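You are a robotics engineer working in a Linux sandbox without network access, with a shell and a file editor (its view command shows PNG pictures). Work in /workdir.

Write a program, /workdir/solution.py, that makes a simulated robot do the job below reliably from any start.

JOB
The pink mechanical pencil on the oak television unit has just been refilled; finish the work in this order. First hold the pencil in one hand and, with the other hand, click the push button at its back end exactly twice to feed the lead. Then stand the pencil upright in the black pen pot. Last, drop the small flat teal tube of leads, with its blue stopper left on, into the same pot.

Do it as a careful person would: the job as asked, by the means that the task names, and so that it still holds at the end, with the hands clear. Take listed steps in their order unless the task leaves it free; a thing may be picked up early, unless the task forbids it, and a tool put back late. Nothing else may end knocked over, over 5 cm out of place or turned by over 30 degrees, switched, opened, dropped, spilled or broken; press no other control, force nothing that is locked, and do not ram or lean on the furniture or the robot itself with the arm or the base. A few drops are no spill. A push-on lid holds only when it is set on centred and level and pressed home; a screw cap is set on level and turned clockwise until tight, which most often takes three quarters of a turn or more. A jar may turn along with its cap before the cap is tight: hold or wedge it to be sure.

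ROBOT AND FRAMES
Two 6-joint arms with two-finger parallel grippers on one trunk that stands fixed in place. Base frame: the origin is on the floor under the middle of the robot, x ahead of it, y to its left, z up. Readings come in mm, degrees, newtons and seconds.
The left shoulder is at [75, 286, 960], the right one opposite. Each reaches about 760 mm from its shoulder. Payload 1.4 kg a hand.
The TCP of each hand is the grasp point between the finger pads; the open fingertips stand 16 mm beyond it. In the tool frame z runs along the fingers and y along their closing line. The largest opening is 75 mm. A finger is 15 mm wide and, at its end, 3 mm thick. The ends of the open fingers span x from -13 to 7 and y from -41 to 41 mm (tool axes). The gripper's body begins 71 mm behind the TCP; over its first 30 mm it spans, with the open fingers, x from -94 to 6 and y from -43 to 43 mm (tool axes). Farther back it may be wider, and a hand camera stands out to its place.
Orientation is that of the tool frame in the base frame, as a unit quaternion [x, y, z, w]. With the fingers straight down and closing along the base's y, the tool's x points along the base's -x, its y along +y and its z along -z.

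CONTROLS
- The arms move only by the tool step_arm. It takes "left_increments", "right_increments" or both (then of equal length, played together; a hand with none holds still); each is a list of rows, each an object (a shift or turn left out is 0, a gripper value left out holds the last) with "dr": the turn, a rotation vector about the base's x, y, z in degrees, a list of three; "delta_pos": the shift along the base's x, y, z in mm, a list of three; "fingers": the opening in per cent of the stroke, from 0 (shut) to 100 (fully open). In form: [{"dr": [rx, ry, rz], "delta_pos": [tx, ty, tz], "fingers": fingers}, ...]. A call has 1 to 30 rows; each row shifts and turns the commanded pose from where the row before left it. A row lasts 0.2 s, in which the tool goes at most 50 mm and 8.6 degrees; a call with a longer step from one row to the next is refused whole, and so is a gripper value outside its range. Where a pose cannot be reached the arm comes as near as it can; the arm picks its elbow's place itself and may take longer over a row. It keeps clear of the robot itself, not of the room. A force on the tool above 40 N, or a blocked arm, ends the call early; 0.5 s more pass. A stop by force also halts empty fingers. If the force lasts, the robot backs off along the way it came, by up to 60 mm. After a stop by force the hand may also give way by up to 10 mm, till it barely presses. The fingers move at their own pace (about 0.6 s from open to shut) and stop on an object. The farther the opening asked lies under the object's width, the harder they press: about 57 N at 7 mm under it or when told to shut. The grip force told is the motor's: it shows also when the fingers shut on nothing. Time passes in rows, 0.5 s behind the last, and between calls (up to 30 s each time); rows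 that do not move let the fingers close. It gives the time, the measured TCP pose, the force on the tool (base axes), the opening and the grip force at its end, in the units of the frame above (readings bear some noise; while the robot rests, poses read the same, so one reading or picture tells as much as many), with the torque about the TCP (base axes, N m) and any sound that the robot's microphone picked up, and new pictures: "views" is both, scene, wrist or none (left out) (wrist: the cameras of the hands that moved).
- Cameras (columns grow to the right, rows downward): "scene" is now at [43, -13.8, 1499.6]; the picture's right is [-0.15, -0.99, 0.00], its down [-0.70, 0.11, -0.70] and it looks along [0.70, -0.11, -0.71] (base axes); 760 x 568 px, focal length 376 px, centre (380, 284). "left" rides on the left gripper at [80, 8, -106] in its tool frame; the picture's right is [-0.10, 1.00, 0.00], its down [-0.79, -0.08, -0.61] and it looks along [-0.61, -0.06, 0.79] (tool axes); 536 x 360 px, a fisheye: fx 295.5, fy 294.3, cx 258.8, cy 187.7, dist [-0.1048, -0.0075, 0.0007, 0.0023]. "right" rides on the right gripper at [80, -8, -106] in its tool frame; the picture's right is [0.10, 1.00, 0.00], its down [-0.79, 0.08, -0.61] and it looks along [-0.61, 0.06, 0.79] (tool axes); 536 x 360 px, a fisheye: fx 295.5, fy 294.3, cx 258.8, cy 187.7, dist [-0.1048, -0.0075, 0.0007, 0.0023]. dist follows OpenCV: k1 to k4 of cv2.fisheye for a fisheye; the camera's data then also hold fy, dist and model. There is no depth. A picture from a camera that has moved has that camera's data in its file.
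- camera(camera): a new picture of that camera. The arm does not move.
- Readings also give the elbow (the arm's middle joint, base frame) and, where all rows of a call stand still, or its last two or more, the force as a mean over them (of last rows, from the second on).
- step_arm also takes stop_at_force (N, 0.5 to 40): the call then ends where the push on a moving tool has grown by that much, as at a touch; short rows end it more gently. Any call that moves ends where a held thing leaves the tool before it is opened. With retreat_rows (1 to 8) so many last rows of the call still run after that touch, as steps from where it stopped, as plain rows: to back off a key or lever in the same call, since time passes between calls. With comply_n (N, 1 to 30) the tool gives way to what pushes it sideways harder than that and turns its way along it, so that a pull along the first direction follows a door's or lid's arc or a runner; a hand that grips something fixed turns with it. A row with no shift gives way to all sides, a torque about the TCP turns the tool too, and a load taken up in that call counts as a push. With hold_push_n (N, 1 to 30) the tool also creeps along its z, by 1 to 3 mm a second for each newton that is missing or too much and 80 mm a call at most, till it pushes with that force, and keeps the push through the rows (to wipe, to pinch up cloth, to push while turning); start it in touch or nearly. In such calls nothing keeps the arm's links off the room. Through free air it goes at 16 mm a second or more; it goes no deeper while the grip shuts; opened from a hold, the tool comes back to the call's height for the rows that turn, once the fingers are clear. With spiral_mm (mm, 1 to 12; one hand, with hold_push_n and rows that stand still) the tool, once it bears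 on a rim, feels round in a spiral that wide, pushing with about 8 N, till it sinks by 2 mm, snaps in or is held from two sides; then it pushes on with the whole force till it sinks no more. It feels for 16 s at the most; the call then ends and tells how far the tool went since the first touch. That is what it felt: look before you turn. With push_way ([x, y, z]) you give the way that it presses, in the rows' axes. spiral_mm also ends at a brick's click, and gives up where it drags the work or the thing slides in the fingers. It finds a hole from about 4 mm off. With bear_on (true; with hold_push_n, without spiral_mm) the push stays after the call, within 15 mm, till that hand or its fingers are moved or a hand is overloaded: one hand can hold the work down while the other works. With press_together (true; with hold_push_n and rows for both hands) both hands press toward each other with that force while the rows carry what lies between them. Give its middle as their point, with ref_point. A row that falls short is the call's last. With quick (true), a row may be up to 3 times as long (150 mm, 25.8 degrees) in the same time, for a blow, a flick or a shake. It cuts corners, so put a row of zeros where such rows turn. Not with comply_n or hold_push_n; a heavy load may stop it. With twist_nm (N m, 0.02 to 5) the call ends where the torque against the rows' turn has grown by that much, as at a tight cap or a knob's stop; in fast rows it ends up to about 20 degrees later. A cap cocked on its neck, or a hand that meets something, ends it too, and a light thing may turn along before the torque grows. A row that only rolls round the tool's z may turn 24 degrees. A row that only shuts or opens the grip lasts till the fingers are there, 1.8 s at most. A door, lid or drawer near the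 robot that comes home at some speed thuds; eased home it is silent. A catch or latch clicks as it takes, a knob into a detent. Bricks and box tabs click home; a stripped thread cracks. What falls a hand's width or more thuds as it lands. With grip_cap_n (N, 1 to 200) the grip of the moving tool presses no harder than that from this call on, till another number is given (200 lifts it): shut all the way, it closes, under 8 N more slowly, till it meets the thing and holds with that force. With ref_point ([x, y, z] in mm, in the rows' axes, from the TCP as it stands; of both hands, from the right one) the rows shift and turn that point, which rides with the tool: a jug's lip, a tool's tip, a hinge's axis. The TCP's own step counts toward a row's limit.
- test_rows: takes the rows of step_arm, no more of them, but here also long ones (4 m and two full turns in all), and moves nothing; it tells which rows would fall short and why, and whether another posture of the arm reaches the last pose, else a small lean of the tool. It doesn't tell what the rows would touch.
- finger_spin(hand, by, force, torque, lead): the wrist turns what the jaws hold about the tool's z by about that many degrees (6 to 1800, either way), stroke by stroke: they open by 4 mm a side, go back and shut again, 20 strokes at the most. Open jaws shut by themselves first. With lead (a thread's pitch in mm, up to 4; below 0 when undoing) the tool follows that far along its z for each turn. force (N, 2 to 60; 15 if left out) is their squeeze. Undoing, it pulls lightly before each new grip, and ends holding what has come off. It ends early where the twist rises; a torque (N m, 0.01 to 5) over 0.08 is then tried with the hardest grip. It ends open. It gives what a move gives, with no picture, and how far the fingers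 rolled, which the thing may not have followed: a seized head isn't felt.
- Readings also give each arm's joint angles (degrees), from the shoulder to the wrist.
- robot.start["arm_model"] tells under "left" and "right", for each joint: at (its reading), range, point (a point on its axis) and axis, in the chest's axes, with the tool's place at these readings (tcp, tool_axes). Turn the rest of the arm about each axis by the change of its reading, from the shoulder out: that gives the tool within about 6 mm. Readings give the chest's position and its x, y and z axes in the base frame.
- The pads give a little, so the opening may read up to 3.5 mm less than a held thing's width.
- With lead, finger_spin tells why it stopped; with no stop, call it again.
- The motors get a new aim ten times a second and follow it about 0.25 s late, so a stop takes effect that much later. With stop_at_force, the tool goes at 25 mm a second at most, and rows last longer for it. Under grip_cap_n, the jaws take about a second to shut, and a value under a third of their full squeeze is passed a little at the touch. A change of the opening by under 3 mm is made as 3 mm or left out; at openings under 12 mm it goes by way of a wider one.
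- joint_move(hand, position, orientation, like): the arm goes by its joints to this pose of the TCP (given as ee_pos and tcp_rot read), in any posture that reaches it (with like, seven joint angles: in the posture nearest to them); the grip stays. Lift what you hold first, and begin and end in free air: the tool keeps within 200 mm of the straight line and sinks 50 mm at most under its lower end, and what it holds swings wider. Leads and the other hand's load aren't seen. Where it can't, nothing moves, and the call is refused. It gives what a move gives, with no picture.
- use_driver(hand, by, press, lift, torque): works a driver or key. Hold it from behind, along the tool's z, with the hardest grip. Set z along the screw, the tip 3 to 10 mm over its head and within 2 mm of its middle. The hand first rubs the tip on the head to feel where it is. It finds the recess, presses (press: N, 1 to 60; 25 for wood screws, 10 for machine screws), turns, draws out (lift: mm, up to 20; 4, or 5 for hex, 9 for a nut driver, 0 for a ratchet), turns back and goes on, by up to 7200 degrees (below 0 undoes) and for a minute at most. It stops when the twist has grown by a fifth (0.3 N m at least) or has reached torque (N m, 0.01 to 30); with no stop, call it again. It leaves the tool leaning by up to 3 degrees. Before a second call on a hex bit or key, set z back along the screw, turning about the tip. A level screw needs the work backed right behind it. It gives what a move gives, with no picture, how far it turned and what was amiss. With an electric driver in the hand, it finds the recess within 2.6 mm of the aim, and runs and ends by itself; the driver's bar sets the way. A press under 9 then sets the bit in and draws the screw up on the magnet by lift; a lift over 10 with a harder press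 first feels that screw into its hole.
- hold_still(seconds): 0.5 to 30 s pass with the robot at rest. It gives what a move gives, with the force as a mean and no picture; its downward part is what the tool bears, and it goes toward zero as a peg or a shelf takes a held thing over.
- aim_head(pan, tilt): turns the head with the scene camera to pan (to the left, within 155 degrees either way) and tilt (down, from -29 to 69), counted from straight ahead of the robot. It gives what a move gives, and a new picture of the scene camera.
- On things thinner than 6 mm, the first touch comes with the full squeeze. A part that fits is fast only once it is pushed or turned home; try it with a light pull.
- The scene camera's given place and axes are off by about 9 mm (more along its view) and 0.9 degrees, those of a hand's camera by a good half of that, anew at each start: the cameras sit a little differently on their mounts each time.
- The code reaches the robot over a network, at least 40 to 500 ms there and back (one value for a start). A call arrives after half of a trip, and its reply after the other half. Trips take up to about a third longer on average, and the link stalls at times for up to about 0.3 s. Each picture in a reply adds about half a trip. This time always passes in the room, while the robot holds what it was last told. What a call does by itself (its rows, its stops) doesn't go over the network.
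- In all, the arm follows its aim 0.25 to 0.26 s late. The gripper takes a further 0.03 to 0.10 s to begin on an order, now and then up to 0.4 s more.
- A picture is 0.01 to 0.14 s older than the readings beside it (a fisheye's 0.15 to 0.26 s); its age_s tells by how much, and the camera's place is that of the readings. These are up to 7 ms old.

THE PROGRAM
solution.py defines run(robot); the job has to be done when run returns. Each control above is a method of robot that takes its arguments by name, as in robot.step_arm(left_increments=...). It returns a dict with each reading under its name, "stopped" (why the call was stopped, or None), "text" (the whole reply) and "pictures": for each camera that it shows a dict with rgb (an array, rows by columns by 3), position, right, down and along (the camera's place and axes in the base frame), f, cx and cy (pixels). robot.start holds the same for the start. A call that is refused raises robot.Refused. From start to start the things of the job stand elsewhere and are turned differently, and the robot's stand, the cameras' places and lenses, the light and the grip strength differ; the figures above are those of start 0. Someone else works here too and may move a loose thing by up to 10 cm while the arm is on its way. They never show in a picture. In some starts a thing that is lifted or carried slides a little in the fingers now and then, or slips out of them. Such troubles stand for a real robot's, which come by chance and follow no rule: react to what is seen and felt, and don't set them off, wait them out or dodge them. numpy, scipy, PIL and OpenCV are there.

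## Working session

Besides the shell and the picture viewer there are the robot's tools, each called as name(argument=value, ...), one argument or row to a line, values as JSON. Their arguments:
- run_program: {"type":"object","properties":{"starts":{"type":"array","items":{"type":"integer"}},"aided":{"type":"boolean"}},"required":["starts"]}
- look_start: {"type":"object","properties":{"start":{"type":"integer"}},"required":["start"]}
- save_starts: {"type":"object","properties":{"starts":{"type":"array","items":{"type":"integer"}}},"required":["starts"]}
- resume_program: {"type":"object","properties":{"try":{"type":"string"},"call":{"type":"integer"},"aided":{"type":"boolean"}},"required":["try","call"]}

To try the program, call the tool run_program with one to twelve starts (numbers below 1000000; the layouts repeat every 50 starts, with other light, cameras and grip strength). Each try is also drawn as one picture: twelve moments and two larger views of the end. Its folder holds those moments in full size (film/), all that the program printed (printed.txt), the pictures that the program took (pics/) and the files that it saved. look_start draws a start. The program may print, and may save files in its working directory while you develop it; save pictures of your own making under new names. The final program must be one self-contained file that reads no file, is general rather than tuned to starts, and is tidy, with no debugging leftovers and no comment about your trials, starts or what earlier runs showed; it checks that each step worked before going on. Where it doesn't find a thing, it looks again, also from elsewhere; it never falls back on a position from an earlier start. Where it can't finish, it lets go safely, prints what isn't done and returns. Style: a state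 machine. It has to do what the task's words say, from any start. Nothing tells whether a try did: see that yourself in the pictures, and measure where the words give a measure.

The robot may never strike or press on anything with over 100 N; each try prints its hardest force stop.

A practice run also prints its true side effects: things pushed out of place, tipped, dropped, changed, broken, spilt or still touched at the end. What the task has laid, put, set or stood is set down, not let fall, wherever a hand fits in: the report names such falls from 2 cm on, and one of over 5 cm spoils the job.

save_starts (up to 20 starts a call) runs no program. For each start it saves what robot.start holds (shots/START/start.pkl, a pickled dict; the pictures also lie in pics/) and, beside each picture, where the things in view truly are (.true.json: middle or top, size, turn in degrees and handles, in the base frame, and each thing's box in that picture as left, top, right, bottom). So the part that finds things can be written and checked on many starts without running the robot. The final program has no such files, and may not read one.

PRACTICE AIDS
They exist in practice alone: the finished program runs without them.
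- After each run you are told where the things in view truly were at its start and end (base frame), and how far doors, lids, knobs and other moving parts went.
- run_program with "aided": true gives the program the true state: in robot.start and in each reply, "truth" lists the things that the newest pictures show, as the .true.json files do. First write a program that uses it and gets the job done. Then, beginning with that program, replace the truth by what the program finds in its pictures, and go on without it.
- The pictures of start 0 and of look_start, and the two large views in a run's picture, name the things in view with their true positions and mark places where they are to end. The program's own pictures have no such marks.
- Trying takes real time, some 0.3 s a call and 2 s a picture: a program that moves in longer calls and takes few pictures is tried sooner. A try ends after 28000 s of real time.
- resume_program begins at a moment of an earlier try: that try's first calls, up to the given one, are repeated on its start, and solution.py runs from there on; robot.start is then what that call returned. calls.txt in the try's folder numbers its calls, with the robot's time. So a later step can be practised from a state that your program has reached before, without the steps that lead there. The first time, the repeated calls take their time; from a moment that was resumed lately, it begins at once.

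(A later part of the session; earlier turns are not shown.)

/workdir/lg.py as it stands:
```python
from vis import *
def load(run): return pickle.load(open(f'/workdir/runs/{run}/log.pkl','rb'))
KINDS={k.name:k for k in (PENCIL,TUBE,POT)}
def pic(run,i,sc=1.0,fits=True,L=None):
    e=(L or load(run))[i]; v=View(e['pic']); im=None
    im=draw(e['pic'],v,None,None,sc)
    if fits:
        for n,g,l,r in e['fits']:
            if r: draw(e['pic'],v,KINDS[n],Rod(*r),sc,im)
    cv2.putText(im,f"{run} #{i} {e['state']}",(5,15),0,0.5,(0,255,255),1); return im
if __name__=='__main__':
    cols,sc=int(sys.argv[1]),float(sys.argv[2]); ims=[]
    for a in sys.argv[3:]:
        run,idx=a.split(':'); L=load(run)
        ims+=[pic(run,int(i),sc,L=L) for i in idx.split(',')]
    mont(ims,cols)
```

```bash
cd /workdir && sed -n 420,900p solution.py
```

```text
        return cv2.remap(self.maps[colour], self.pixels(points).astype(np.float32), None,
                         cv2.INTER_LINEAR, borderValue=np.nan)


@dataclass
class Edge:
    """Pairs of points just inside and just outside the border of a coloured part.

    The points are given as: along the thing's axis, sideways as the camera sees it, and
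    toward the camera.
    """
    colour: str
    weight: float
    inside: np.ndarray
    outside: np.ndarray

    @staticmethod
    def across(colour, weight, border, outward, steps):
        return Edge(colour, weight, np.vstack([border - step * outward for step in steps]),
                    np.vstack([border + step * outward for step in steps]))

    @staticmethod
    def flanks(colour, weight, first, last, radius):
        sides = np.repeat([[0, -1, 0], [0, 1, 0]], 6, axis=0)
        border = np.outer(np.tile(np.linspace(first, last, 6), 2), [1, 0, 0]) + radius * sides
        return Edge.across(colour, weight, border, sides, (1.5, 4))

    @staticmethod
    def end(colour, weight, mark, facing, height):
        border = np.array([[mark, side, height] for side in (-2, 0, 2)])
        return Edge.across(colour, weight, border, np.array([facing, 0, 0]), (1.2, 2.5, 5))

    @staticmethod
    def circle(colour, weight, mark, radius, steps):
        angles = np.radians(np.arange(7.5, 360, 15))
        spokes = np.column_stack([0 * angles, np.sin(angles), np.cos(angles)])
        outward = unit(spokes + np.outer(np.cos(angles), [2, 0, 0]))
        return Edge.across(colour, weight, radius * spokes + [mark, 0, 0], outward, steps)

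    @staticmethod
    def ring(colour, weight, mark, radius, width):
        middle = Edge.circle(colour, weight, mark, radius, (0, 0))
        beside = Edge.circle(colour, weight, mark, radius, (-width, width))
        return Edge(colour, weight, middle.inside, beside.outside)


@dataclass(eq=False)
class Kind:
    name: str
    length: float
    radius: float
    beacons: tuple          # colour and mark of the patches that a search starts from
    edges: tuple
    least_match: float

    def match(self, view, middles, ways):
        """How well the picture shows this thing at each of the given poses, from 0 to 1."""
        sideways = unit(np.cross(ways, view.camera.place - middles))
        frames = np.stack([ways, sideways, np.cross(sideways, ways)], axis=1)
        ends = (middles - ways * self.length / 2)[:, None]
        total = 0
        for edge in self.edges:
            contrast = (view.sample(edge.colour, ends + edge.inside @ frames)
                        - view.sample(edge.colour, ends + edge.outside @ frames))
            total = total + edge.weight * np.nan_to_num(contrast).mean(axis=1)
        return total / sum(edge.weight for edge in self.edges)


PENCIL = Kind("pencil", 139, 5.5, (("magenta", 104), ("magenta", 21)), (
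    Edge.flanks("magenta", 1, 19, 23.5, 5.4), Edge.flanks("magenta", 1.5, 94, 115, 5.0),
    Edge.flanks("pink", 1, 28, 88, 4.8), Edge.flanks("pink", 0.5, 3, 12, 3.6),
    Edge.end("pink", 0.5, 0.5, -1, 2), Edge.end("magenta", 1, 17.3, -1, 5),
    Edge.end("magenta", 0.6, 25, 1, 5), Edge.end("magenta", 0.6, 90.8, -1, 5),
    Edge.end("magenta", 1, 117.5, 1, 4.5)), 0.27)
TUBE = Kind("tube of leads", 75, 3, (("blue", 6),), (
    Edge.flanks("blue", 1, 2.5, 9.5, 5.7), Edge.flanks("teal", 1.5, 14, 72, 5.7),
    Edge.end("blue", 1, 0.5, -1, 2), Edge.end("blue", 0.5, 11.5, 1, 3),
    Edge.end("teal", 1, 74.5, 1, 2)), 0.27)
POT = Kind("pen pot", POT_HEIGHT, POT_RADIUS, (("black", POT_HEIGHT),), (
    Edge.ring("dark", 1.5, 3.5, 39.5, 6), Edge.flanks("dark", 0.5, 20, 70, 39),
    Edge.circle("black", 1, 95, 38.9, (2, 6))), 0.3)
POT_MOUTH = replace(POT, edges=POT.edges[:2], least_match=0.16)     # close by, without its foot


@dataclass
class Guess:
    """Where a thing is expected: its pose, and how far off that may be along some axes."""
    rod: Rod
    shift: tuple            # spread of its middle
    swing: tuple            # spread of its way, in radians
    axes: np.ndarray

    @staticmethod
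    def lying(error):
        """Anywhere on the top, whose height the camera knows to within `error`."""
        return Guess(Rod(np.array([480, 0, TOP_Z + 4]), np.zeros(3)),
                     (200, 220, error), (1e3, 1e3, error / 200), np.eye(3))

    @staticmethod
    def standing(error):
        return Guess(Rod(np.array([570, 200, TOP_Z + POT_HEIGHT]), -UP),
                     (120, 160, error), (error / 200,) * 3, np.eye(3))

    @staticmethod
    def near(rod, shift, swing):
        return Guess(rod, (shift,) * 3, (swing,) * 3, np.eye(3))

    @staticmethod
    def gripped(rod, tool):
        """In the plane between the fingers, where it may have slid or swivelled."""
        return Guess(rod.out_of(tool), (14, 5, 10), (0.2, 0.06, 0.2), tool.axes)

    @staticmethod
    def potted(pot):
        """A pencil that stands in the pot."""
        return Guess(Rod(pot.end + 38 * UP, -UP), (18, 18, 6), (0.35, 0.35, 0.2), np.eye(3))

    def surprise(self, kind, middles, ways):
        shift = (middles - self.rod.at(kind.length / 2)) @ self.axes / self.shift
        swing = (ways - self.rod.way) @ self.axes / self.swing
        return (shift ** 2).sum(axis=1) + (swing ** 2).sum(axis=1)


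def climb(merit, start, random):
    """The nearby peak of a merit, found by sampling ever more narrowly round the best trials."""
    spread = 9 * np.eye(len(start))
    for _ in range(25):
        trials = random.multivariate_normal(start, spread, 200)
        best = trials[np.argsort(-merit(trials))[:30]]
        spread = 0.4 * spread + 0.6 * (best - start).T @ (best - start) / len(best)
        start = best.mean(axis=0)
    return start


def mount_error(view, tool):
    """How far from their place a hand's camera sees its open fingers; None if it does not."""
    inner = np.linspace((-10.6, 37.7, 10.3), (-34.6, 37.7, -23.7), 12)
    outer = [np.linspace((7.6, 39.9, 9.8), (7.6, 44.2, -13.2), 6, endpoint=False),
             np.linspace((7.6, 44.2, -13.2), (7.6, 52.4, -33.2), 6)]
    border = np.vstack([inner, *outer, [(8.4, 38.5, 11.5)] * 4])
    outward = np.array([(0, -1, 0)] * 12 + [(0, 1, 0)] * 12 + [(0.8, 0, 0.6)] * 4)
    mirror = np.array([1, -1, 1])
    edge = Edge.across("dark", 1, np.vstack([border, border * mirror]),
                       np.vstack([outward, outward * mirror]), (0.6, 1.5))

    def merit(shifts):
        inside, outside = (view.sample(edge.colour, tool.outer(points + shifts[:, None]))
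                           for points in (edge.inside, edge.outside))
        return np.nan_to_num(inside - outside).mean(axis=1)

    random = np.random.default_rng(0)
    shifts = random.normal(0, 8, (5000, 3))
    shift = climb(merit, shifts[merit(shifts).argmax()], random)
    return shift if merit(shift[None])[0] > 0.35 else None


def first_poses(view, kind, guess, random):
    """Poses that agree with the guess and put a beacon of the thing on a patch of its colour."""
    count = 5000 // len(kind.beacons)

    def scattered(centre, spread):
        return centre + random.normal(size=(count, 3)) * spread @ guess.axes.T

    if max(guess.shift) < 40:
        yield np.hstack([scattered(guess.rod.at(kind.length / 2), guess.shift),
                         40 * unit(scattered(guess.rod.way, guess.swing))])
    for colour, mark in kind.beacons:
        strength = view.maps[colour]
        patch = (strength > 0.3).astype(np.uint8)
        _, labels, stats, _ = cv2.connectedComponentsWithStats(patch)
        rows, columns = np.nonzero(patch)
        if not len(rows):
            continue
        rays = view.rays(np.column_stack([columns, rows]))
        scaled = rays @ guess.axes / guess.shift
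        offset = (guess.rod.at(mark) - view.camera.place) @ guess.axes / guess.shift
        depths = np.maximum(scaled @ offset / (scaled ** 2).sum(axis=1), 40)
        misses = ((scaled * depths[:, None] - offset) ** 2).sum(axis=1)
        areas = stats[labels[rows, columns], cv2.CC_STAT_AREA]
        odds = strength[rows, columns] ** 2 / areas ** 0.75 * np.exp(-misses / 8) + 1e-12
        picks = random.choice(len(rows), count, p=odds / odds.sum())
        depths = depths[picks] + random.normal(size=count) / np.linalg.norm(scaled[picks], axis=1)
        ways = unit(scattered(guess.rod.way, guess.swing))
        beacons = view.camera.place + rays[picks] * depths[:, None]
        yield np.hstack([beacons + (kind.length / 2 - mark) * ways, 40 * ways])


def locate(view, kind, guess, leniency=1.0):
    """The thing's axis where the picture shows it, else None; lenient for a half hidden thing."""
    random = np.random.default_rng(0)

    def merit(poses):
        middles, ways = poses[:, :3], unit(poses[:, 3:])
        return kind.match(view, middles, ways) - 0.006 * guess.surprise(kind, middles, ways)

    poses = np.vstack([np.zeros((0, 6)), *first_poses(view, kind, guess, random)])
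    if not len(poses):
        return None
    poses, refined = poses[np.argsort(-merit(poses))], []
    while len(poses) and len(refined) < 6:
        refined.append(climb(merit, poses[0], random))
        poses = poses[np.linalg.norm(poses - poses[0], axis=1) > 15]
    refined = np.array(refined)
    merits = merit(refined)
    best = refined[merits.argmax()]
    radius_in_pixels = kind.radius * view.focal[0] / np.linalg.norm(best[:3] - view.camera.place)
    if merits.max() * leniency < kind.least_match * np.clip(radius_in_pixels / 3.3, 0.5, 1):
        return None
    return Rod.through(best[:3], kind.length / 2, unit(best[3:]))


def pot_outline(view, pot, margin):
    ring = np.array([(POT_RADIUS + margin) * heading(azimuth) for azimuth in range(0, 360, 20)])
    corners = view.pixels(np.vstack([pot.end + ring, pot.at(POT_HEIGHT) + ring]))
    return cv2.convexHull(corners.round().astype(np.int32))


def overlaps_pot(view, points, pot):
    outline = pot_outline(view, pot, 4)
    return all(cv2.pointPolygonTest(outline, pixel, False) >= 0
               for pixel in view.pixels(points).tolist())


def patch_in_pot(view, kind, pot):
    """The area, in mm squared, of the thing's own colour that shows within the pot's outline."""
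    blank = np.zeros(view.maps["black"].shape, np.uint8)
    inside = cv2.fillConvexPoly(blank, pot_outline(view, pot, -3), 1) > 0
    if kind is PENCIL:
        coloured = view.maps["magenta"][inside] > 0.15
    else:       # the tube is faint behind the mesh, so it is set against the pot's own grey
        green, black = view.maps["green"][inside], view.maps["black"][inside] > 0.8
        coloured = green > (np.median(green[black]) if black.any() else 0) + 0.09
    pixel = np.linalg.norm(pot.at(POT_HEIGHT / 2) - view.camera.place) / view.focal[0]
    return coloured.sum() * pixel ** 2


# ---------------------------------------------------------------------------------- planning

def slant(degrees):
    """The way in the tool frame that leans from its x toward its z by this angle."""
    return heading(0, degrees)


def raised(joints, degrees):
    """The same posture with the shoulder drawn back, which lifts the hand."""
    return joints - [0, degrees, 0, 0, 0, 0]


@dataclass
class Held:
    kind: Kind
    rod: Rod                # in the tool frame

    def facing(self):
        return np.sign(self.rod.way[0])

    def tilt(self):
        return np.degrees(np.arcsin(self.facing() * self.rod.way[2]))

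    def mark(self):
        return self.rod.mark_of(np.array([-2.0, 0, 10]))

    def lowest_end(self, tool):
        return min(self.rod.out_of(tool).at(np.array([0, self.kind.length])), key=UP.dot)

    def offers_button(self):
        """Whether a pencil held like this leaves the other hand room at its back end."""
        return self.facing() < 0 and 52 < self.mark() < 98 and abs(self.tilt()) < 27


@dataclass
class Grasp:
    """A way to take a thing off the top, with the hand turned and leaning by these angles."""
    kind: Kind
    mark: float             # where along the thing the fingers shut
    facing: int             # 1 with the hand's camera toward the thing's far end, else -1
    yaw: float
    tilt: float
    roll: float

    def pose(self, rod):
        way = heading(azimuth_of(self.facing * rod.way) + self.yaw)
        axes = aligning(slant(self.tilt), way, turn(way, self.roll) @ -UP)
        pose = Pose.putting([-2, 0, 13], rod.at(self.mark), axes)
        lowest = pose.outer(hand_points(self.opening()))[:, 2].min()
        return pose.shifted(UP * (rod.at(self.mark)[2] - self.kind.radius - lowest))

    def opening(self):
        return 42 + 0.3 * abs(self.yaw)

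    def awkwardness(self):
        best_tilt, easy_yaw = (0, 18) if self.kind is PENCIL else (12, 14)
        return ((self.yaw / easy_yaw) ** 2 + ((self.tilt - best_tilt) / 18) ** 2
                + (self.roll / (1.5 * self.kind.radius)) ** 2
                + 0.5 * (self.facing > 0) + 3 * self.just_to_move())

    def just_to_move(self):
        """Whether the work cannot go on from this grasp, which then only moves the thing."""
        if self.kind is TUBE:
            return self.tilt < 0
        return self.facing > 0 or abs(self.tilt) > 20 or abs(self.mark - PENCIL.length / 2) > 10

    def overlook(self, rod):
        """The pose from which the hand's camera sees the thing clear of the fingers."""
        return Pose.putting([6, 0, 105], rod.at(0.45 * self.kind.length), self.pose(rod).axes)

    def within_reach(self, arm, rod, spare):
        outward = heading(azimuth_of(rod.end - arm.pivots[0]))
        return all(arm.leeway(arm.solve(pose)) > 10
                   for pose in (self.pose(rod).shifted(spare * outward), self.overlook(rod)))


def grasps(kind):
    holds = itertools.product((72, 38, 108), (1, -1)) if kind is PENCIL else [(42, 1), (53, -1)]
    options = itertools.product(holds, range(-48, 49, 12), (-34, -20, -10, 0, 10, 20, 34),
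                                range(-15, 16, 5))
    return [Grasp(kind, *hold, *angles) for hold, *angles in options]


@dataclass
class Entry:
    """A way to bring a held thing into the pot: one of its marks comes to a place in the pot."""
    mark: float
    offset: np.ndarray      # from the middle of the pot's rim
    way: np.ndarray
    fingers: np.ndarray

    def pose(self, held, pot):
        return Pose.putting(held.rod.at(self.mark), pot.end + self.offset,
                            aligning(held.rod.way, self.way, self.fingers))

    def poised(self, held, pot, height):
        """The same, but with the thing's lowest end this high over the middle of the rim."""
        pose = self.pose(held, pot)
        return pose.shifted((pot.end + height * UP - held.lowest_end(pose)) * [0.85, 0.85, 1])


class Room:
    """What is known of the things on the unit, and plans that keep clear of them."""

    def __init__(self, arms):
        self.arms = arms
        self.pot = None         # its axis, from the middle of its rim down
        self.plumb = -UP        # the way down, as the pot's axis shows it to the left hand
        self.lying = {}         # the axes of the things that lie on the top
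        self.potted = set()     # the things that were seen in the pot
        self.leaning = None     # the potted pencil's axis, from the middle of the rim

    def place_pot(self, seen):
        self.pot = Rod(seen.end, -UP)

    def note_lying(self, view, error, handled):
        """Take from a view of the top the things that are not known yet."""
        known = {*self.lying, *self.potted, *(arm.held.kind for arm in self.arms if arm.held)}
        for kind in (PENCIL, TUBE):
            seen = kind not in known and locate(view, kind, Guess.lying(error))
            marks = kind.length * np.array([0.5, 0.8])
            if seen and not (kind in handled and overlaps_pot(view, seen.at(marks), self.pot)):
                self.lying[kind] = seen

    def note_contents(self, view, handled):
        """Take from a close view of the pot which of the things handled so far are in it."""
        pencil = locate(view, PENCIL, Guess.potted(self.pot))
        self.leaning = pencil and Rod(pencil.end - self.pot.end, pencil.way)
        self.potted |= {kind for kind, least_area in ((PENCIL, 100), (TUBE, 30))
                        if kind in handled and patch_in_pot(view, kind, self.pot) > least_area}

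    def pot_close_by(self, view, expected):
        """The pot in a view from its rim, where a pencil in it is the better landmark."""
        if PENCIL in self.potted and self.leaning:
            pencil = self.leaning.shifted(expected.end)
            if seen := locate(view, PENCIL, Guess.near(pencil, 12, 0.08)):
                return expected.shifted(seen.at(20) - pencil.at(20))
        return locate(view, POT_MOUTH, Guess.near(expected, 10, 0.04))

    def pencil_clearance(self, points):
        """Distance from the potted pencil, or from wherever it may lean if that is unknown."""
        if PENCIL not in self.potted:
            return np.inf
        if self.leaning:
            tops = self.leaning.at(np.arange(0, PENCIL.length, 10))
        else:
            tops = [50 * heading(azimuth) + 25 * UP for azimuth in range(0, 360, 20)]
        return cKDTree(self.pot.end + tops).query(points)[0].min() - PENCIL.radius

    def pot_clearance(self, points, hollow=False):
        off_wall = np.linalg.norm(points[:, :2] - self.pot.end[:2], axis=1) - POT_RADIUS
        height = np.maximum(points[:, 2] - self.pot.end[2], 0)
        from_pot = np.hypot(off_wall if hollow else np.maximum(off_wall, 0), height).min()
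        return min(from_pot, max(self.pencil_clearance(points), 0) + 8)

    def route(self, arm, goal):
        """Postures by way of which the arm gets to the goal with room to spare."""
        other = next(each for each in self.arms if each is not arm)
        other_hand, start = cKDTree(other.outline(other.pose())), arm.joints()

        def clearance(joints):
            points = arm.outline(arm.forward(joints))
            return min(points[:, 2].min() - TOP_Z, other_hand.query(points)[0].min(),
                       self.pot_clearance(points) if self.pot else np.inf)

        def spare(stops):
            way = [a + share * (b - a) for a, b in zip([start, *stops], stops)
                   for share in np.linspace(0, 1, 17)]
            return min(clearance(joints) - min(42, at_start + np.abs(joints - start).max() / 2,
                                               at_goal + np.abs(joints - goal).max() / 2)
                       for joints in way)

        at_start, at_goal = clearance(start) - 4, clearance(goal) - 4
        routes = [[goal]]
        for lift in (4, 8, 13, 20, 30):
            up, over = raised(start, lift), raised(goal, lift)
            routes += [[over, goal], [up, goal], [up, over, goal]]
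        routes = [stops for stops in routes if all(arm.leeway(stop) > 3 for stop in stops[:-1])]
        clear = (stops for stops in routes if spare(stops) >= 0)
        return next(clear, None) or max(routes, key=spare)

    def find_grasp(self, arm, rod, options):
        """The least awkward of the grasps that the arm can make clear of the pot, if any."""
        ranked = []
        for grasp in options:
            hand = hand_points(grasp.opening())
            room = min(self.pot_clearance(grasp.pose(rod).outer(hand)),
                       self.pot_clearance(grasp.overlook(rod).outer(hand)))
            if room > 8:
                cost = grasp.awkwardness() + (max(27 - room, 0) / 7) ** 2
                ranked += [(cost, 22, grasp), (cost + 2, 8, grasp)]
        return next((grasp for _, spare, grasp in sorted(ranked, key=lambda option: option[0])
                     if grasp.within_reach(arm, rod.shifted(arm.offset), spare)), None)

    def pot_bearing(self, arm):
        return azimuth_of(self.pot.end - arm.pivots[0])

    def pot_lookout(self, arm, nearest, swerve, steepest):
        """A posture from which the hand's camera has all of the pot in view."""
        sight = slant(108)
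        for distance, pitch in itertools.product(range(nearest, 480, 40), range(steepest, 45, -7)):
            axes = axes_from(heading(self.pot_bearing(arm) + swerve, -pitch), -UP)
            pose = Pose.putting(CAMERA + distance * sight, self.pot.at(POT_HEIGHT / 2), axes)
            joints = arm.solve(pose)
            if arm.leeway(joints) > 10:
                return joints
        raise Trouble("the pot is out of reach")

    def find_entry(self, arm, ranked, least_room):
        for _, entry in sorted(ranked, key=lambda option: option[0]):
            pose = entry.pose(arm.held, self.pot)
            hand = pose.outer(np.vstack([hand_points(10), hand_points(AJAR)]))
            if self.pot_clearance(hand, hollow=True) < least_room or hand[:, 2].min() < TOP_Z + 25:
                continue
            if all(arm.leeway(arm.solve(each)) > 10
                   for each in (entry.poised(arm.held, self.pot, 25), pose)):
                return entry
        raise Trouble(f"the hand finds no way to bring the {arm.held.kind.name} into the pot")

    def pencil_entry(self, arm):
        """Point on the pot's floor, leaning on the rim at the side away from the tube."""
        bearing = self.pot_bearing(arm)
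        tube = self.lying.get(TUBE)
        away = heading(azimuth_of(self.pot.end - tube.at(35)) if tube else bearing)
        ranked = []
        for side, swerve, hover in itertools.product(range(-150, 181, 30), (0, -20, 20, -40, 40),
                                                     (0, 7, 14)):
            fingers, toward = heading(bearing + swerve), heading(bearing + swerve + side)
            rise = 0.2 * toward + 0.065 * fingers - self.plumb      # or it rolls round the rim
            offset = (POT_RADIUS - 4) * toward - (POT_HEIGHT - POT_FLOOR - hover) * rise
            ranked.append(((swerve / 30) ** 2 + ((abs(side) - 90) / 35) ** 2 + hover / 7
                           + (angle_between(toward, away) / 90) ** 2,
                           Entry(PENCIL.length, offset, -unit(rise), fingers)))
        return self.find_entry(arm, ranked, 4)

    def tube_entry(self, arm):
        """Free end inside the rim, with the fingers and the tube's fall clear of the pencil."""
        bearing, held = self.pot_bearing(arm), arm.held
        hand = np.vstack([hand_points(10), hand_points(AJAR)])
        ranked = []
        for lean, swerve, height, ahead, aside in itertools.product(
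                (32, 22, 12, 2), (0, -20, 20, -40, 40), (10, 17, 24), (0, 7), (0, -8, 8, -15, 15)):
            fingers = heading(bearing + swerve)
            offset = ahead * fingers + aside * np.cross(UP, fingers) + height * UP
            way = held.facing() * heading(bearing + swerve, -90 - lean)
```

```bash
cd /workdir && sed -n 900,1376p solution.py
```

```text
            way = held.facing() * heading(bearing + swerve, -90 - lean)
            entry = Entry(TUBE.length / 2, offset, way, fingers)
            pose = entry.pose(held, self.pot)
            room = self.pencil_clearance(np.vstack([
                pose.outer(hand), entry.poised(held, self.pot, -12).outer(hand)]))
            tube = held.rod.out_of(pose).at(np.linspace(0, TUBE.length, 6))
            fall = self.pencil_clearance(np.vstack([tube - drop * UP for drop in (0, 20, 40, 60)]))
            ranked.append((((lean + held.tilt() - 42) / 14) ** 2 + (swerve / 30) ** 2 + height / 12
                           + (ahead ** 2 + aside ** 2) / 200 + (max(24 - room, 0) / 6) ** 2
                           + (max(18 - fall, 0) / 8) ** 2, entry))
        return self.find_entry(arm, ranked, 9)

    def free_places(self, view, kind):
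        """Ways for a thing to lie on bare wood between the arms, well away from the pot."""
        band = box_points((-20, kind.length + 20), (-40, 40), (0, 0), step=10)
        for x, y, yaw in itertools.product((420, 380, 460), (0, -50, 50), range(0, 360, 30)):
            rod = Rod.through(np.array([x, y, TOP_Z + kind.radius]), kind.length / 2, heading(yaw))
            points = Pose(rod.end, turn(UP, yaw)).outer(band)
            if view.sample("wood", points[None]).mean() > 0.985 and self.pot_clearance(points) > 40:
                yield rod


# ----------------------------------------------------------------------------------- the job

class Job:
    """The state machine.  Each state is a method that returns the next state."""

    PARKED = {"left": np.array([-30.0, 25, 100, 35, 90, 0]),
              "right": np.array([-30.0, -5, 110, 60, 90, 0])}
    WAITING = np.array([8.0, 28, 100, 35, 90, 0])       # the right hand, loaded, over the top
    LOOKOUT = np.array([30.0, 10, 105, 55, 90, 0])
    MEETING = np.array([485.0, -35, 850])               # where both hands work on the pencil
    MOST_STEPS = 90

    def __init__(self, robot):
        self.link = Link(robot)
        self.left, self.right = self.arms = Arm(self.link, "left"), Arm(self.link, "right")
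        self.room = Room(self.arms)
        self.top_view = None
        self.handled = set()
        self.setbacks_in_a_row = 0

    def run(self):
        state = self.calibrate
        for _ in range(self.MOST_STEPS):
            try:
                state = state()
            except Trouble as trouble:
                print(f"Setback: {trouble}.")
                self.setbacks_in_a_row += 1
                state = self.recover
            if state is None or self.setbacks_in_a_row > 6:
                break
        self.finish()

    def holder(self):
        return next((arm for arm in self.arms if arm.held), None)

    def hands_for(self, kind):
        """Both arms, first the one that is to work with this thing."""
        return (self.right, self.left) if kind is PENCIL else (self.left, self.right)

    def due(self):
        """The thing that is to go into the pot next."""
        return next((kind for kind in (PENCIL, TUBE) if kind not in self.room.potted), None)

    # ---- moving and looking

    def travel(self, arm, goal, opening=None):
        """Go to a pose or a posture, round whatever is in the way."""
        joints = arm.solve(goal) if isinstance(goal, Pose) else goal
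        if arm.leeway(joints) < 0:
            raise Trouble(f"the {arm.side} arm cannot reach there")
        if np.abs(joints - arm.joints()).max() > 2:
            for stop in self.room.route(arm, joints):
                arm.swing(stop, opening)
        elif opening is not None:
            arm.set_fingers(opening)

    def park(self, arm):
        loaded_right = arm is self.right and arm.held
        self.travel(arm, self.WAITING if loaded_right else self.PARKED[arm.side])

    def rise(self, arm):
        """Lift the hand until it is well clear of the top and of the pot."""
        for _ in range(5):
            points = arm.outline(arm.pose())
            near_pot = self.room.pot and self.room.pot_clearance(points) < 20
            if points[:, 2].min() > TOP_Z + 55 and not near_pot:
                break
            arm.swing(raised(arm.joints(), 5))

    def look(self, camera):
        view = View(self.link.picture(camera))
        for arm in self.arms:
            if arm.side == camera:
                view.camera = view.camera.shifted(-arm.pose().axes @ arm.mount_error)
        return view

    def check_hold(self, arm):
        """Measure how the held thing lies in the fingers now; gives the view that showed it."""
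        view, held = self.look(arm.side), arm.held
        seen = locate(view, held.kind, Guess.gripped(held.rod, arm.pose()), leniency=1.4)
        if seen is None:
            raise Trouble(f"the {held.kind.name} does not show in the {arm.side} hand")
        held.rod = seen.into(arm.pose())
        return view

    def overviews(self):
        """Views of the top from ever new places, each with the error of its camera's height."""
        self.link.call("aim_head", pan=5, tilt=55)
        self.top_view = self.look("scene")
        yield self.top_view, 3
        if self.handled and self.room.pot and not self.holder():
            yield self.look_into_pot(), 12
        for arm in self.arms:
            if not arm.held:
                self.travel(arm, self.LOOKOUT)
                yield self.look(arm.side), 12
                self.park(arm)
        for pan, tilt in ((30, 50), (-25, 62)):
            self.link.call("aim_head", pan=pan, tilt=tilt)
            yield self.look("scene"), 3

    def touch_down(self, arm):
        """Lower the hand until it, or what it holds, rests lightly on something."""
        for _ in range(12):
            height = arm.pose().place[2]
            arm.push(-4 * UP)
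            if height - arm.pose().place[2] < 1.3 and -arm.trailing()[2] > 1.3 * arm.slack() + 2:
                return
        raise Trouble(f"the {arm.side} hand finds nothing to rest on")

    def watch_pot(self):
        """Note where the pot stands now, unless an arm hides it; someone may have moved it."""
        if seen := locate(self.look("scene"), POT, Guess.standing(3)):
            self.room.place_pot(seen)

    def spot(self, arm, kind):
        """Where the hand's own camera sees the thing that it is about to take."""
        seen = locate(self.look(arm.side), kind, Guess.lying(12))
        if seen is None:
            raise Trouble(f"the {kind.name} does not show under the hand")
        if seen.agrees(self.room.lying[kind], 55):
            arm.offset = seen.at(40) - self.room.lying[kind].at(40)
        self.room.lying[kind] = seen.shifted(-arm.offset)
        return seen

    def plan_pick(self, kind):
        """The arm that is to take the thing, the other arm, and the grasp."""
        for arm, other in itertools.permutations(self.hands_for(kind)):
            if grasp := self.room.find_grasp(arm, self.room.lying[kind], grasps(kind)):
                return arm, other, grasp
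        raise Trouble(f"neither hand can take the {kind.name} where it lies")

    def straddle(self, arm, grasp, rod):
        """Set the open fingers down on the top with the thing between them; gives its axis."""
        for _ in range(3):
            arm.slide(grasp.pose(rod).shifted(9 * UP), pace=8)
            self.touch_down(arm)
            rod = locate(self.look(arm.side), grasp.kind, Guess.near(rod, 12, 0.1))
            if rod is None:
                break
            if np.linalg.norm((grasp.pose(rod).place - arm.pose().place)[:2]) < 8:
                return rod
            arm.slide(arm.pose().shifted(12 * UP), pace=8, within=8)
        raise Trouble(f"the {grasp.kind.name} does not come between the fingers")

    def pick(self, arm, grasp, expected):
        kind = grasp.kind
        arm.slide(grasp.pose(expected).shifted(24 * UP), pace=8)
        rod = self.spot(arm, kind)
        if not rod.agrees(expected, 25):
            raise Trouble(f"the {kind.name} is not where it was")
        rod = self.straddle(arm, grasp, rod)
        arm.relax()
        arm.set_fingers(21, LIGHT_GRIP)
        self.touch_down(arm)
        arm.set_fingers(0, LIGHT_GRIP)
        arm.set_fingers(0, TUBE_GRIP if kind is TUBE else FULL_GRIP)
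        if not arm.grips():
            raise Trouble(f"the fingers did not shut on the {kind.name}")
        mark = rod.mark_of(arm.pose().outer([-2, 0, 13]))
        way = grasp.facing * slant(grasp.tilt)
        arm.held = Held(kind, Rod.through(np.array([-2.0, 0, 12]), mark, way))
        del self.room.lying[kind]
        self.handled.add(kind)
        self.setbacks_in_a_row = 0
        arm.slide(arm.pose().shifted(22 * UP), pace=6, within=8)
        arm.swing(raised(arm.joints(), 6))
        self.check_hold(arm)

    def let_go(self, arm, opening):
        arm.held = None
        arm.set_fingers(opening)

    def laying_poses(self, arm):
        """Poses that lay what the hand holds on a free place, with the axis it then has."""
        held = arm.held
        tilt = np.clip(held.tilt(), -36, 36)
        for rod in self.room.free_places(self.top_view, held.kind):
            pose = Pose.putting(held.rod.at(held.kind.length / 2), rod.at(held.kind.length / 2),
                                aligning(slant(tilt), held.facing() * rod.way, -UP))
            pose = pose.shifted(UP * (TOP_Z + 22 - arm.outline(pose)[:, 2].min()))
            if arm.leeway(arm.solve(pose)) > 12 and self.room.pot_clearance(arm.outline(pose)) > 25:
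                yield pose, rod

    def lay_down(self, arm):
        """Lay the held thing down, best where the hand that is to use it takes it easily."""
        kind = arm.held.kind
        easy = [grasp for grasp in grasps(kind) if grasp.awkwardness() < 2]
        options = list(self.laying_poses(arm))
        if not options:
            raise Trouble(f"there is no free place for the {kind.name}")
        pose = next((pose for pose, rod in options
                     if self.room.find_grasp(self.hands_for(kind)[0], rod, easy)), options[0][0])
        self.travel(arm, raised(arm.solve(pose), 5))
        arm.slide(pose, pace=8)
        self.touch_down(arm)
        self.let_go(arm, 28)
        arm.swing(raised(arm.joints(), 10))

    def hold_out(self, way, fingers):
        """The right hand holds the pencil out this way, clear of the pot; gives its axis."""
        arm, held = self.right, self.right.held
        self.watch_pot()
        lift = np.clip(170 - np.linalg.norm((self.room.pot.end - self.MEETING)[:2]), 0, 50)
        self.travel(arm, Pose.putting(held.rod.at(74), self.MEETING + lift * UP,
                                      aligning(held.rod.way, way, fingers)))
        self.check_hold(arm)
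        pencil = held.rod.out_of(arm.pose())
        if not held.offers_button() or angle_between(pencil.way, way) > 15:
            raise Trouble("the pencil has slid in the right hand")
        return pencil

    def offered_pencil(self, expected, error):
        seen = locate(self.look("left"), PENCIL, Guess.near(expected, error, 0.1))
        if seen is None:
            raise Trouble("the left hand does not see the pencil in the right one")
        return seen

    def close_in(self, pose_for, pencil, within):
        """Steer the left hand by its camera to a pose that is given relative to the pencil."""
        for _ in range(4):
            self.left.slide(pose_for(pencil), pace=8, within=2)
            pencil = self.offered_pencil(pencil, 10)
            if np.linalg.norm(pose_for(pencil).place - self.left.pose().place) < within:
                return pencil
        raise Trouble("the left hand does not come to rest at the pencil")

    def find_pot(self, swerve=0, steepest=55):
        """Measure the pot with the left hand's camera; gives the view and the pot as seen."""
        arm, room, nearest = self.left, self.room, 300
        for _ in range(3):
            self.travel(arm, room.pot_lookout(arm, nearest, swerve, steepest))
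            view = self.check_hold(arm) if arm.held else self.look("left")
            seen = locate(view, POT, Guess.standing(12))
            if seen is None:
                nearest += 70
                continue
            moved = np.linalg.norm((seen.end - room.pot.end)[:2])
            room.place_pot(seen)
            room.plumb = seen.way
            if moved < 45:
                return view, seen
        raise Trouble("the pot is not where it was")

    def look_into_pot(self):
        """Look from several sides, since one thing may hide the other; gives the last view."""
        self.room.potted = set()
        steep = [(-25, 76), (25, 76)]   # these tell a dropped thing behind the mesh from one in it
        for swerve, steepest in steep if self.setbacks_in_a_row else [(0, 55), *steep]:
            view, _ = self.find_pot(swerve, steepest)
            self.room.note_contents(view, self.handled)
            if self.room.potted >= self.handled:
                break
        return view

    def enter_pot(self, plan_entry):
        """Bring the held thing over the pot, dip it in, check that it is in, and lower it."""
        arm, room = self.left, self.room
        _, seen = self.find_pot()
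        self.travel(arm, plan_entry(arm).poised(arm.held, room.pot, 25))
        self.check_hold(arm)
        entry = plan_entry(arm)         # anew, as the thing may have slid on the way
        self.travel(arm, entry.poised(arm.held, room.pot, 25))
        arm.slide(entry.poised(arm.held, room.pot, -12), pace=8)
        seen = room.pot_close_by(self.look("left"), seen)
        if seen is None or np.linalg.norm((seen.end - arm.held.lowest_end(arm.pose()))[:2]) > 28:
            raise Trouble(f"the {arm.held.kind.name} has not dipped into the pot")
        room.place_pot(seen)
        goal = entry.pose(arm.held, room.pot)
        if arm.held.kind is PENCIL:     # its clip must get past the rim first
            arm.slide(goal.shifted(10 * unit(entry.way * [1, 1, 0]) + 10 * UP), pace=6, within=6)
        arm.slide(goal, pace=5, within=6)

    def leave_pot(self):
        arm = self.left
        way = arm.held.facing() * arm.held.rod.out_of(arm.pose()).way
        self.let_go(arm, AJAR)
        arm.slide(arm.pose().backed(15).shifted(-20 * way), pace=6, within=10)
        arm.slide(arm.pose().backed(70).shifted(15 * UP), within=20)

    # ---- the states

    def calibrate(self):
        """Learn how each hand's camera really sits from where it sees the open fingers."""
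        for arm in self.arms:
            for posture in (arm.joints(), self.PARKED[arm.side]):
                self.travel(arm, posture, STROKE)
                if (error := mount_error(self.look(arm.side), arm.pose())) is not None:
                    arm.mount_error = error
                    break
        return self.survey

    def survey(self):
        """With the hands out of the way, find the pot and the thing that is due."""
        for arm in self.arms:
            self.park(arm)
        room, pot = self.room, None
        room.lying = {}
        for number, (view, error) in enumerate(self.overviews()):
            leniency = 1.25 if view is self.top_view else 1
            if not pot and (pot := locate(view, POT, Guess.standing(error), leniency)):
                room.place_pot(pot)
            if pot and number >= self.setbacks_in_a_row // 2:      # a view may have misled
                room.note_lying(view, error, self.handled)
            if pot and (self.holder() or self.due() is None or self.due() in room.lying):
                return self.choose
        raise Trouble(f"the {self.due().name if pot else POT.name} is nowhere to be seen")

    def choose(self):
        arm = self.holder()
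        if arm is None:
            return self.due() and self.fetch
        held, clicked = arm.held, self.link.clicks() >= CLICKS
        if self.setbacks_in_a_row > 2:
            return self.put_back
        if held.kind is TUBE:
            return self.drop_tube if arm is self.left and held.tilt() > -8 else self.put_back
        if arm is self.left:
            return self.stand_pencil if clicked and held.mark() < 35 else self.put_back
        if not held.offers_button():
            return self.put_back
        return self.hand_over if clicked else self.click

    def fetch(self):
        """Pick up what is due; where its hand cannot take it as it lies, first move it."""
        kind = self.due()
        for _ in range(5):
            arm, other, grasp = self.plan_pick(kind)
            expected = self.room.lying[kind].shifted(arm.offset)
            self.park(other)
            self.travel(arm, grasp.overlook(expected), grasp.opening())
            self.watch_pot()
            seen = self.spot(arm, kind)
            still_suits = self.room.find_grasp(arm, self.room.lying[kind], [grasp])
            if seen.agrees(expected, 40) and still_suits:
                self.pick(arm, grasp, seen)
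                return self.choose
        raise Trouble(f"the hand does not come to rest over the {kind.name}")

    def put_back(self):
        self.lay_down(self.holder())
        return self.survey

    def click(self):
        """Hold the pencil out, button first, and press that with the side of the left fingers."""
        left = self.left

        def pressing(pencil, distance=16):
            axes = aligning(heading(90, 8), pencil.way, heading(-90, -45))
            return Pose.putting([-8, 9, -10], pencil.at(-distance), axes)

        pencil = self.hold_out(heading(0), heading(90, -45))
        self.travel(left, pressing(pencil, 45).backed(55), opening=0)
        pencil = self.offered_pencil(pencil, 22)
        misses = 0
        while self.link.clicks() < CLICKS:
            pencil = self.close_in(pressing, pencil, within=4.5)
            misses += not self.press(pencil.way)
            if misses > 2:
                raise Trouble("the button does not click")
            pencil = self.offered_pencil(pencil, 14)
        left.slide(left.pose().backed(150), within=20)
        return self.hand_over

    def press(self, way):
        """Push until the button has clicked and gone home, then let it up again."""
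        left, right = self.left, self.right
        heard, ready = self.link.clicks(), left.pose()
        apart = (right.pose().place - ready.place) @ way
        left.push(36 * way)
        for _ in range(6):
            closed = apart - (right.pose().place - left.pose().place) @ way
            if self.link.clicks() > heard or closed > 42:
                break
            left.push(12 * way)
        if self.link.clicks() > heard:
            left.push(14 * way)
        left.push(ready.place - 6 * way - left.forward(left.aim).place, pace=8, settle=3)
        return self.link.clicks() > heard

    def hand_over(self):
        """The left hand takes the pencil by its collar, so that it can stand it point down."""
        left, right = self.left, self.right
        held = Held(PENCIL, Rod.through(np.array([-2.5, 0, 4]), 19, slant(47)))

        def taking(pencil, distance=0):
            axes = aligning(held.rod.way, pencil.way, heading(32, 4))
            return Pose.putting(held.rod.at(25), pencil.at(25), axes).backed(distance)

        pencil = self.hold_out(heading(-55, -29), heading(91, -56))
        self.travel(left, taking(pencil, 85), opening=36)
        pencil = self.offered_pencil(pencil, 22)
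        pencil = self.close_in(lambda rod: taking(rod, 45), pencil, within=8)
        self.close_in(taking, pencil, within=4)
        left.set_fingers(0)
        if not left.grips():
            raise Trouble("the left fingers did not shut on the pencil")
        left.held = held
        self.setbacks_in_a_row = 0
        self.let_go(right, 36)
        right.slide(right.pose().backed(60), within=10)
        self.check_hold(left)
        self.park(right)
        return self.stand_pencil

    def stand_pencil(self):
        self.enter_pot(self.room.pencil_entry)
        self.touch_down(self.left)
        self.left.relax()
        self.leave_pot()
        return self.check_pot

    def drop_tube(self):
        self.enter_pot(self.room.tube_entry)
        self.leave_pot()
        return self.check_pot

    def check_pot(self):
        self.look_into_pot()
        return self.due() and self.survey

    def recover(self):
        """Get the hands clear after a setback; the survey then shows how things stand."""
        for arm in self.arms:
            if arm.held and arm.gap() < EMPTY:
                arm.held = None
        for arm in self.arms:
            if not arm.held:
                with contextlib.suppress(Trouble):
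                    arm.set_fingers(max(arm.gap(), 28))
                    arm.slide(arm.pose().backed(25), within=15)
            self.rise(arm)
        return self.survey

    def finish(self):
        """Leave the hands empty and clear, and tell how far the job got."""
        for arm in self.arms:
            with contextlib.suppress(Trouble):
                self.rise(arm)
                if arm.held:
                    self.lay_down(arm)
                self.park(arm)
        clicks = self.link.clicks()
        missing = [f"the {kind.name} is not in the pot" for kind in (PENCIL, TUBE)
                   if kind not in self.room.potted]
        if clicks != CLICKS:
            missing.insert(0, f"the button has clicked {clicks} times instead of {CLICKS}")
        if self.link.stopper_loose():
            missing.append("the stopper has come loose")
        print(f"Not done: {'; '.join(missing)}." if missing else "The job is done.")


def run(robot):
    Job(robot).run()
```

```bash
cd /workdir && ls runs/046_start543320 runs/046_start543320/film; cat runs/046_start543320/printed.txt; cat lean.py; cat build.sh
```

```text
runs/046_start543320:
calls.txt
film
film.png
pics
printed.txt
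solution.py

runs/046_start543320/film:
00_0s.png
01_13s.png
02_35s.png
03_54s.png
04_79s.png
05_99s.png
06_123s.png
07_146s.png
08_188s.png
09_207s.png
10_257s.png
11_291s.png
The job is done.
from lg import *
import glob,os
def f(v): return '('+','.join(str(int(round(x))) for x in v)+')'
for run in sorted(os.path.basename(d) for a in sys.argv[1:] for d in glob.glob(f'/workdir/runs/{a}*')):
    try: L=load(run)
    except Exception: continue
    rows=[]
    for i,e in enumerate(L):
        if e['state'] in('stand_pencil','check_pot','drop_tube') and 'pink pencil button' in e['truth']:
            T=e['truth']; p=T['mechanical pencil']; pot=np.array(T['pen pot']['centre']); b=np.array(T['pink pencil button']['handles'][0],float); c=np.array(p['centre'],float); w=unit(c-b)
            tip=b+139*w
            if np.linalg.norm((tip-pot)[:2])<60: rows.append((e['state'],f"{p.get('tilt')} btn{f((b-pot)[:2])} tip{f(tip-pot+[0,0,49])}",pot))
    a=[r for r in rows if r[0]=='stand_pencil']; b=[r for r in rows if r[0]!='stand_pencil']
    if a and b: print(run,a[-1][1],'|',b[0][1],'|',b[-1][1],'pot moved',f((b[-1][2]-a[-1][2])[:2]))
#!/bin/bash
cd /workdir
cat src/a_head.py src/b_geom.py src/c_arm.py src/d_sight.py src/e_plan.py src/f_job.py > full.py
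if [ "$1" = final ]; then grep -v -E 'locate.last|mount_error.last|print\(.    ' full.py > solution.py; else
 (cat full.py; python3 - <<'P'
import re
s=open('/workdir/src/f_job.py').read(); s=s[s.index('# ---- the states'):]
print('STATES =',[n for n in re.findall(r'\n    def (\w+)\(self\):',s)])
P
 cat src/z_dev.py) > solution.py; fi
python3 -m py_compile solution.py && wc -l full.py
```

View /workdir/runs/046_start543320/film.png

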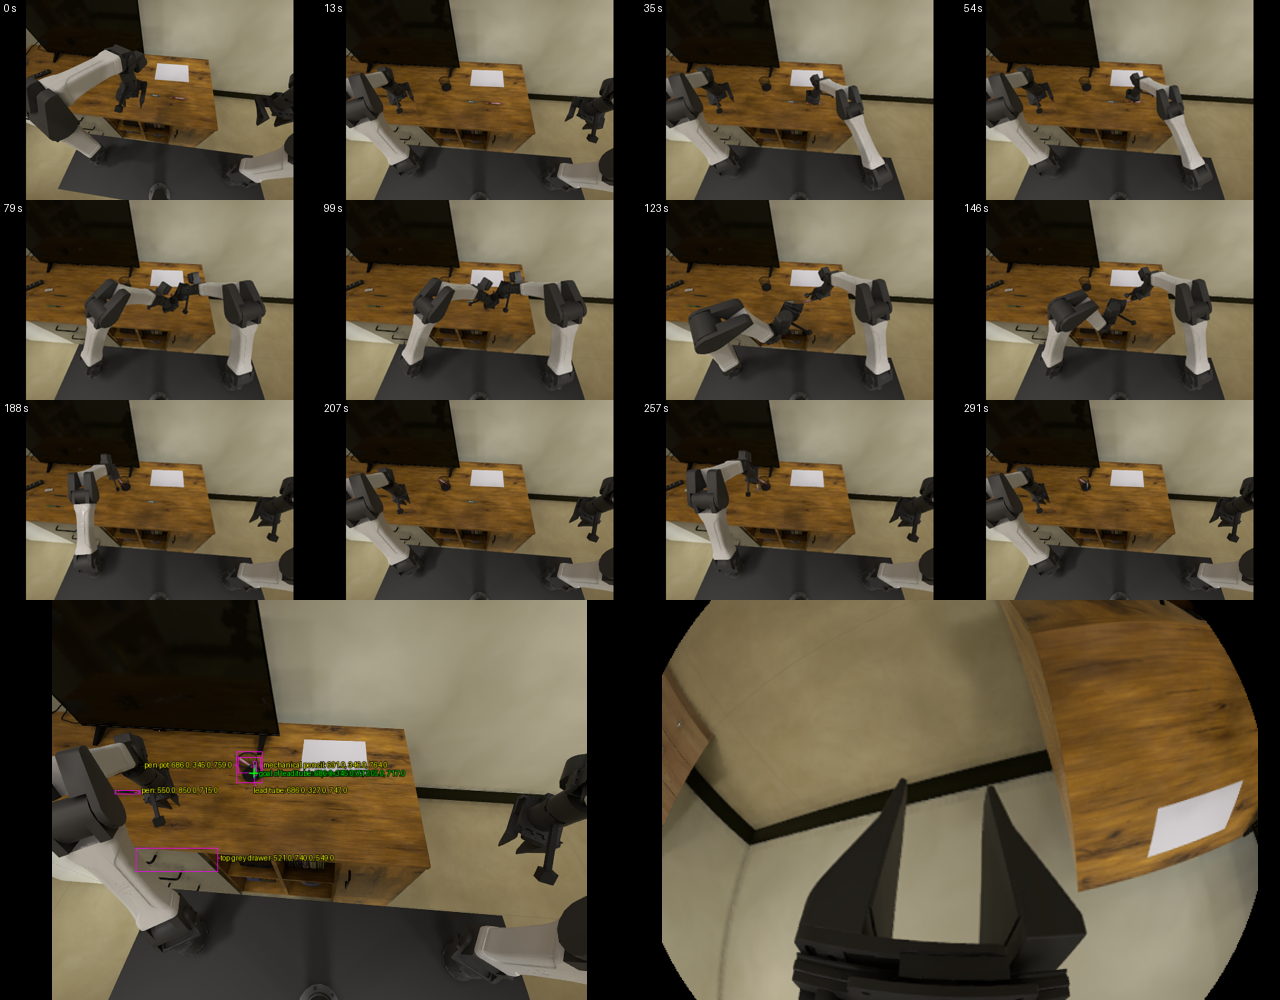

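```bash
cd /workdir && python3 lean.py 045 2>&1 | head -20; cat src/z_dev.py | head -80
```

```text
045_start212220 13 btn(-8,28) tip(-3,-4,85) | 13 btn(-9,40) tip(-2,8,5) | 13 btn(-9,40) tip(-2,8,5) pot moved (-1,2)
045_start34524 11 btn(12,29) tip(-2,6,81) | 11 btn(14,36) tip(5,13,5) | 11 btn(14,36) tip(5,13,5) pot moved (2,0)
045_start534 13 btn(-4,33) tip(-6,1,85) | 15 btn(-5,42) tip(-3,7,5) | 15 btn(-5,42) tip(-3,7,5) pot moved (6,-1)
045_start628 11 btn(5,33) tip(-2,5,83) | 12 btn(1,41) tip(-6,11,5) | 12 btn(1,41) tip(-6,11,5) pot moved (1,0)
045_start67841 10 btn(9,23) tip(0,0,86) | 11 btn(10,39) tip(5,12,5) | 11 btn(11,39) tip(4,12,5) pot moved (9,6)
045_start733 11 btn(2,27) tip(-5,2,82) | 12 btn(0,40) tip(-7,12,5) | 12 btn(0,40) tip(-7,12,5) pot moved (2,0)
045_start738 11 btn(-6,-25) tip(-1,1,74) | 12 btn(-1,-41) tip(-8,-10,6) | 20 btn(2,-44) tip(-12,3,5) pot moved (2,-1)
045_start90003 13 btn(7,31) tip(-3,3,85) | 13 btn(7,40) tip(2,10,5) | 13 btn(7,40) tip(2,10,5) pot moved (3,6)
045_start933 12 btn(4,29) tip(-1,2,84) | 14 btn(7,40) tip(-7,10,5) | 14 btn(7,40) tip(-7,10,5) pot moved (1,0)
045_start934 13 btn(-4,30) tip(-4,-1,89) | 15 btn(-2,42) tip(-2,5,5) | 15 btn(-2,42) tip(-2,5,5) pot moved (2,0)


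# ---- development layer
import pickle, time, traceback, builtins
_LINES=[]
def print(*a): _LINES.append(' '.join(str(x) for x in a))
np.set_printoptions(precision=1, suppress=True, linewidth=220)
_LOG=[]; _T={}; _job=[None]
_locate=locate
def _truth_rod(kind):
    try:
        if kind is PENCIL:
            b=np.array(_T['pink pencil button']['handles'][0],float); c=np.array(_T['mechanical pencil']['centre'],float); return c,78,unit(c-b)
        if kind is TUBE: return np.array(_T['lead tube']['centre'],float),39.5,None
        return np.array(_T['pen pot']['centre'],float),49,None
    except KeyError: return None
def _locate_logged(view,kind,guess,leniency=1.0):
    _locate_logged.last=(np.zeros(1),None)
    r=_locate(view,kind,guess,leniency); j=_job[0]
    s=f'    see#{view.number} {view.name} {kind.name} {np.round(np.sort(_locate_logged.last[0])[::-1]*100).astype(int)}'
    if r:
        s+=f' end {r.end} way {np.round(r.way*100).astype(int)}'
        t=_truth_rod(kind)
        if t: s+=f' err {r.at(t[1])-t[0]}'
        if view.name!='scene': h=r.into(view.tool); s+=f' tool {h.end} {np.round(h.way*100).astype(int)}'
    else: s+=' NONE'
    print(s); _LOG[view.number]['fits'].append((kind.name,(guess.rod.end,guess.rod.way,guess.shift,guess.swing,guess.axes),leniency,None if r is None else (r.end,r.way)))
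    return r
locate=_locate_logged
_patch=patch_in_pot
def patch_in_pot(view,kind,pot):
    a=_patch(view,kind,pot); print(f'    patch#{view.number} {kind.name} {a:.0f}'); return a
_look0=Job.look; _pic0=Link.picture; _P=[None]
def _pic(self,c): _P[0]=_pic0(self,c); return _P[0]
Link.picture=_pic
_me=mount_error
def mount_error(v,t):
    r=_me(v,t); print('    mount',r,round(mount_error.last,2)); return r
def _look(self,camera):
    v=_look0(self,camera); p=dict(_P[0],position=v.camera.place); v.number=len(_LOG); v.name=camera
    v.tool={a.side:a.pose() for a in self.arms}.get(camera)
    _LOG.append(dict(cam=camera,pic=p,tool=None if v.tool is None else (v.tool.place,v.tool.axes),truth=dict(_T),state=_state[0],fits=[]))
    return v
Job.look=_look
_STRAY=[None]
_state=['']
def _wrap(cls,name,show):
    f=getattr(cls,name)
    def g(self,*a,**k):
        if show=='state': _state[0]=name; print(f'== {name} t={self.link.readings["time_s"]} clicks {self.link.clicks()}')
        r=f(self,*a,**k)
        if show=='arm': print(f'  {name} {self.side} at {self.pose().place} trail {self.trailing()} gap {self.gap()} q {np.round(self.joints()).astype(int)}'+(f' btn {_T["pink pencil button"]["now"]} heard {self.link.clicks()}' if _state[0]=='click' and 'pink pencil button' in _T else ''))
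        if show=='ret': print(f'  {name} ->',{k:v for k,v in vars(r).items() if k!='kind'} if hasattr(r,'__dict__') else (len(r) if isinstance(r,list) else r))
        return r
    setattr(cls,name,g)
for n in STATES: _wrap(Job,n,'state')
for n in ('slide','swing','push','set_fingers'): _wrap(Arm,n,'arm')
for n in ('find_grasp','find_entry'): _wrap(Room,n,'ret')
_call=Link.call
def _call_logged(self,c,**k):
    o=_call(self,c,**k)
    for l in o['text'].split('\n'):
        if not l.startswith(('time_s','left_','right_','chest','head','left joints','right joints','taken')) and l.strip(): print('   !!',l[:200])
    for t in o.get('truth',[]):
        _T[t['name']]=t
    N={t['name']:t for t in o.get('truth',[])}
    for t in o.get('truth',[]):
        if t['name']=='fine pencil lead' and 'lead tube' in N and np.linalg.norm(np.array(t['centre'])-N['lead tube']['centre'])>25: _STRAY[0]=t['centre']
    return o
Link.call=_call_logged
def run(robot):
    for t in robot.start.get('truth',[]): _T[t['name']]=t
    job=_job[0]=Job(robot)
    try: job.run()
    finally:
        print('TRUTH',{k:(v['centre'],v.get('tilt')) for k,v in _T.items() if k in ('mechanical pencil','lead tube','lead tube cap','pen pot')})
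        tube=_T.get('lead tube'); cap=_T.get('lead tube cap')
        print('END t',job.link.readings['time_s'],' '.join(job.link.sounds.split()),'STRAY' if _STRAY[0] else '',_STRAY[0] or '')
        pickle.dump(_LOG,open('log.pkl','wb')); open('log.txt','w').write('\n'.join(_LINES)+'\n')
        builtins.print('\n'.join(l[:130] for l in _LINES if l.startswith(('Setback','Not done','The job','END')))[-500:])
```

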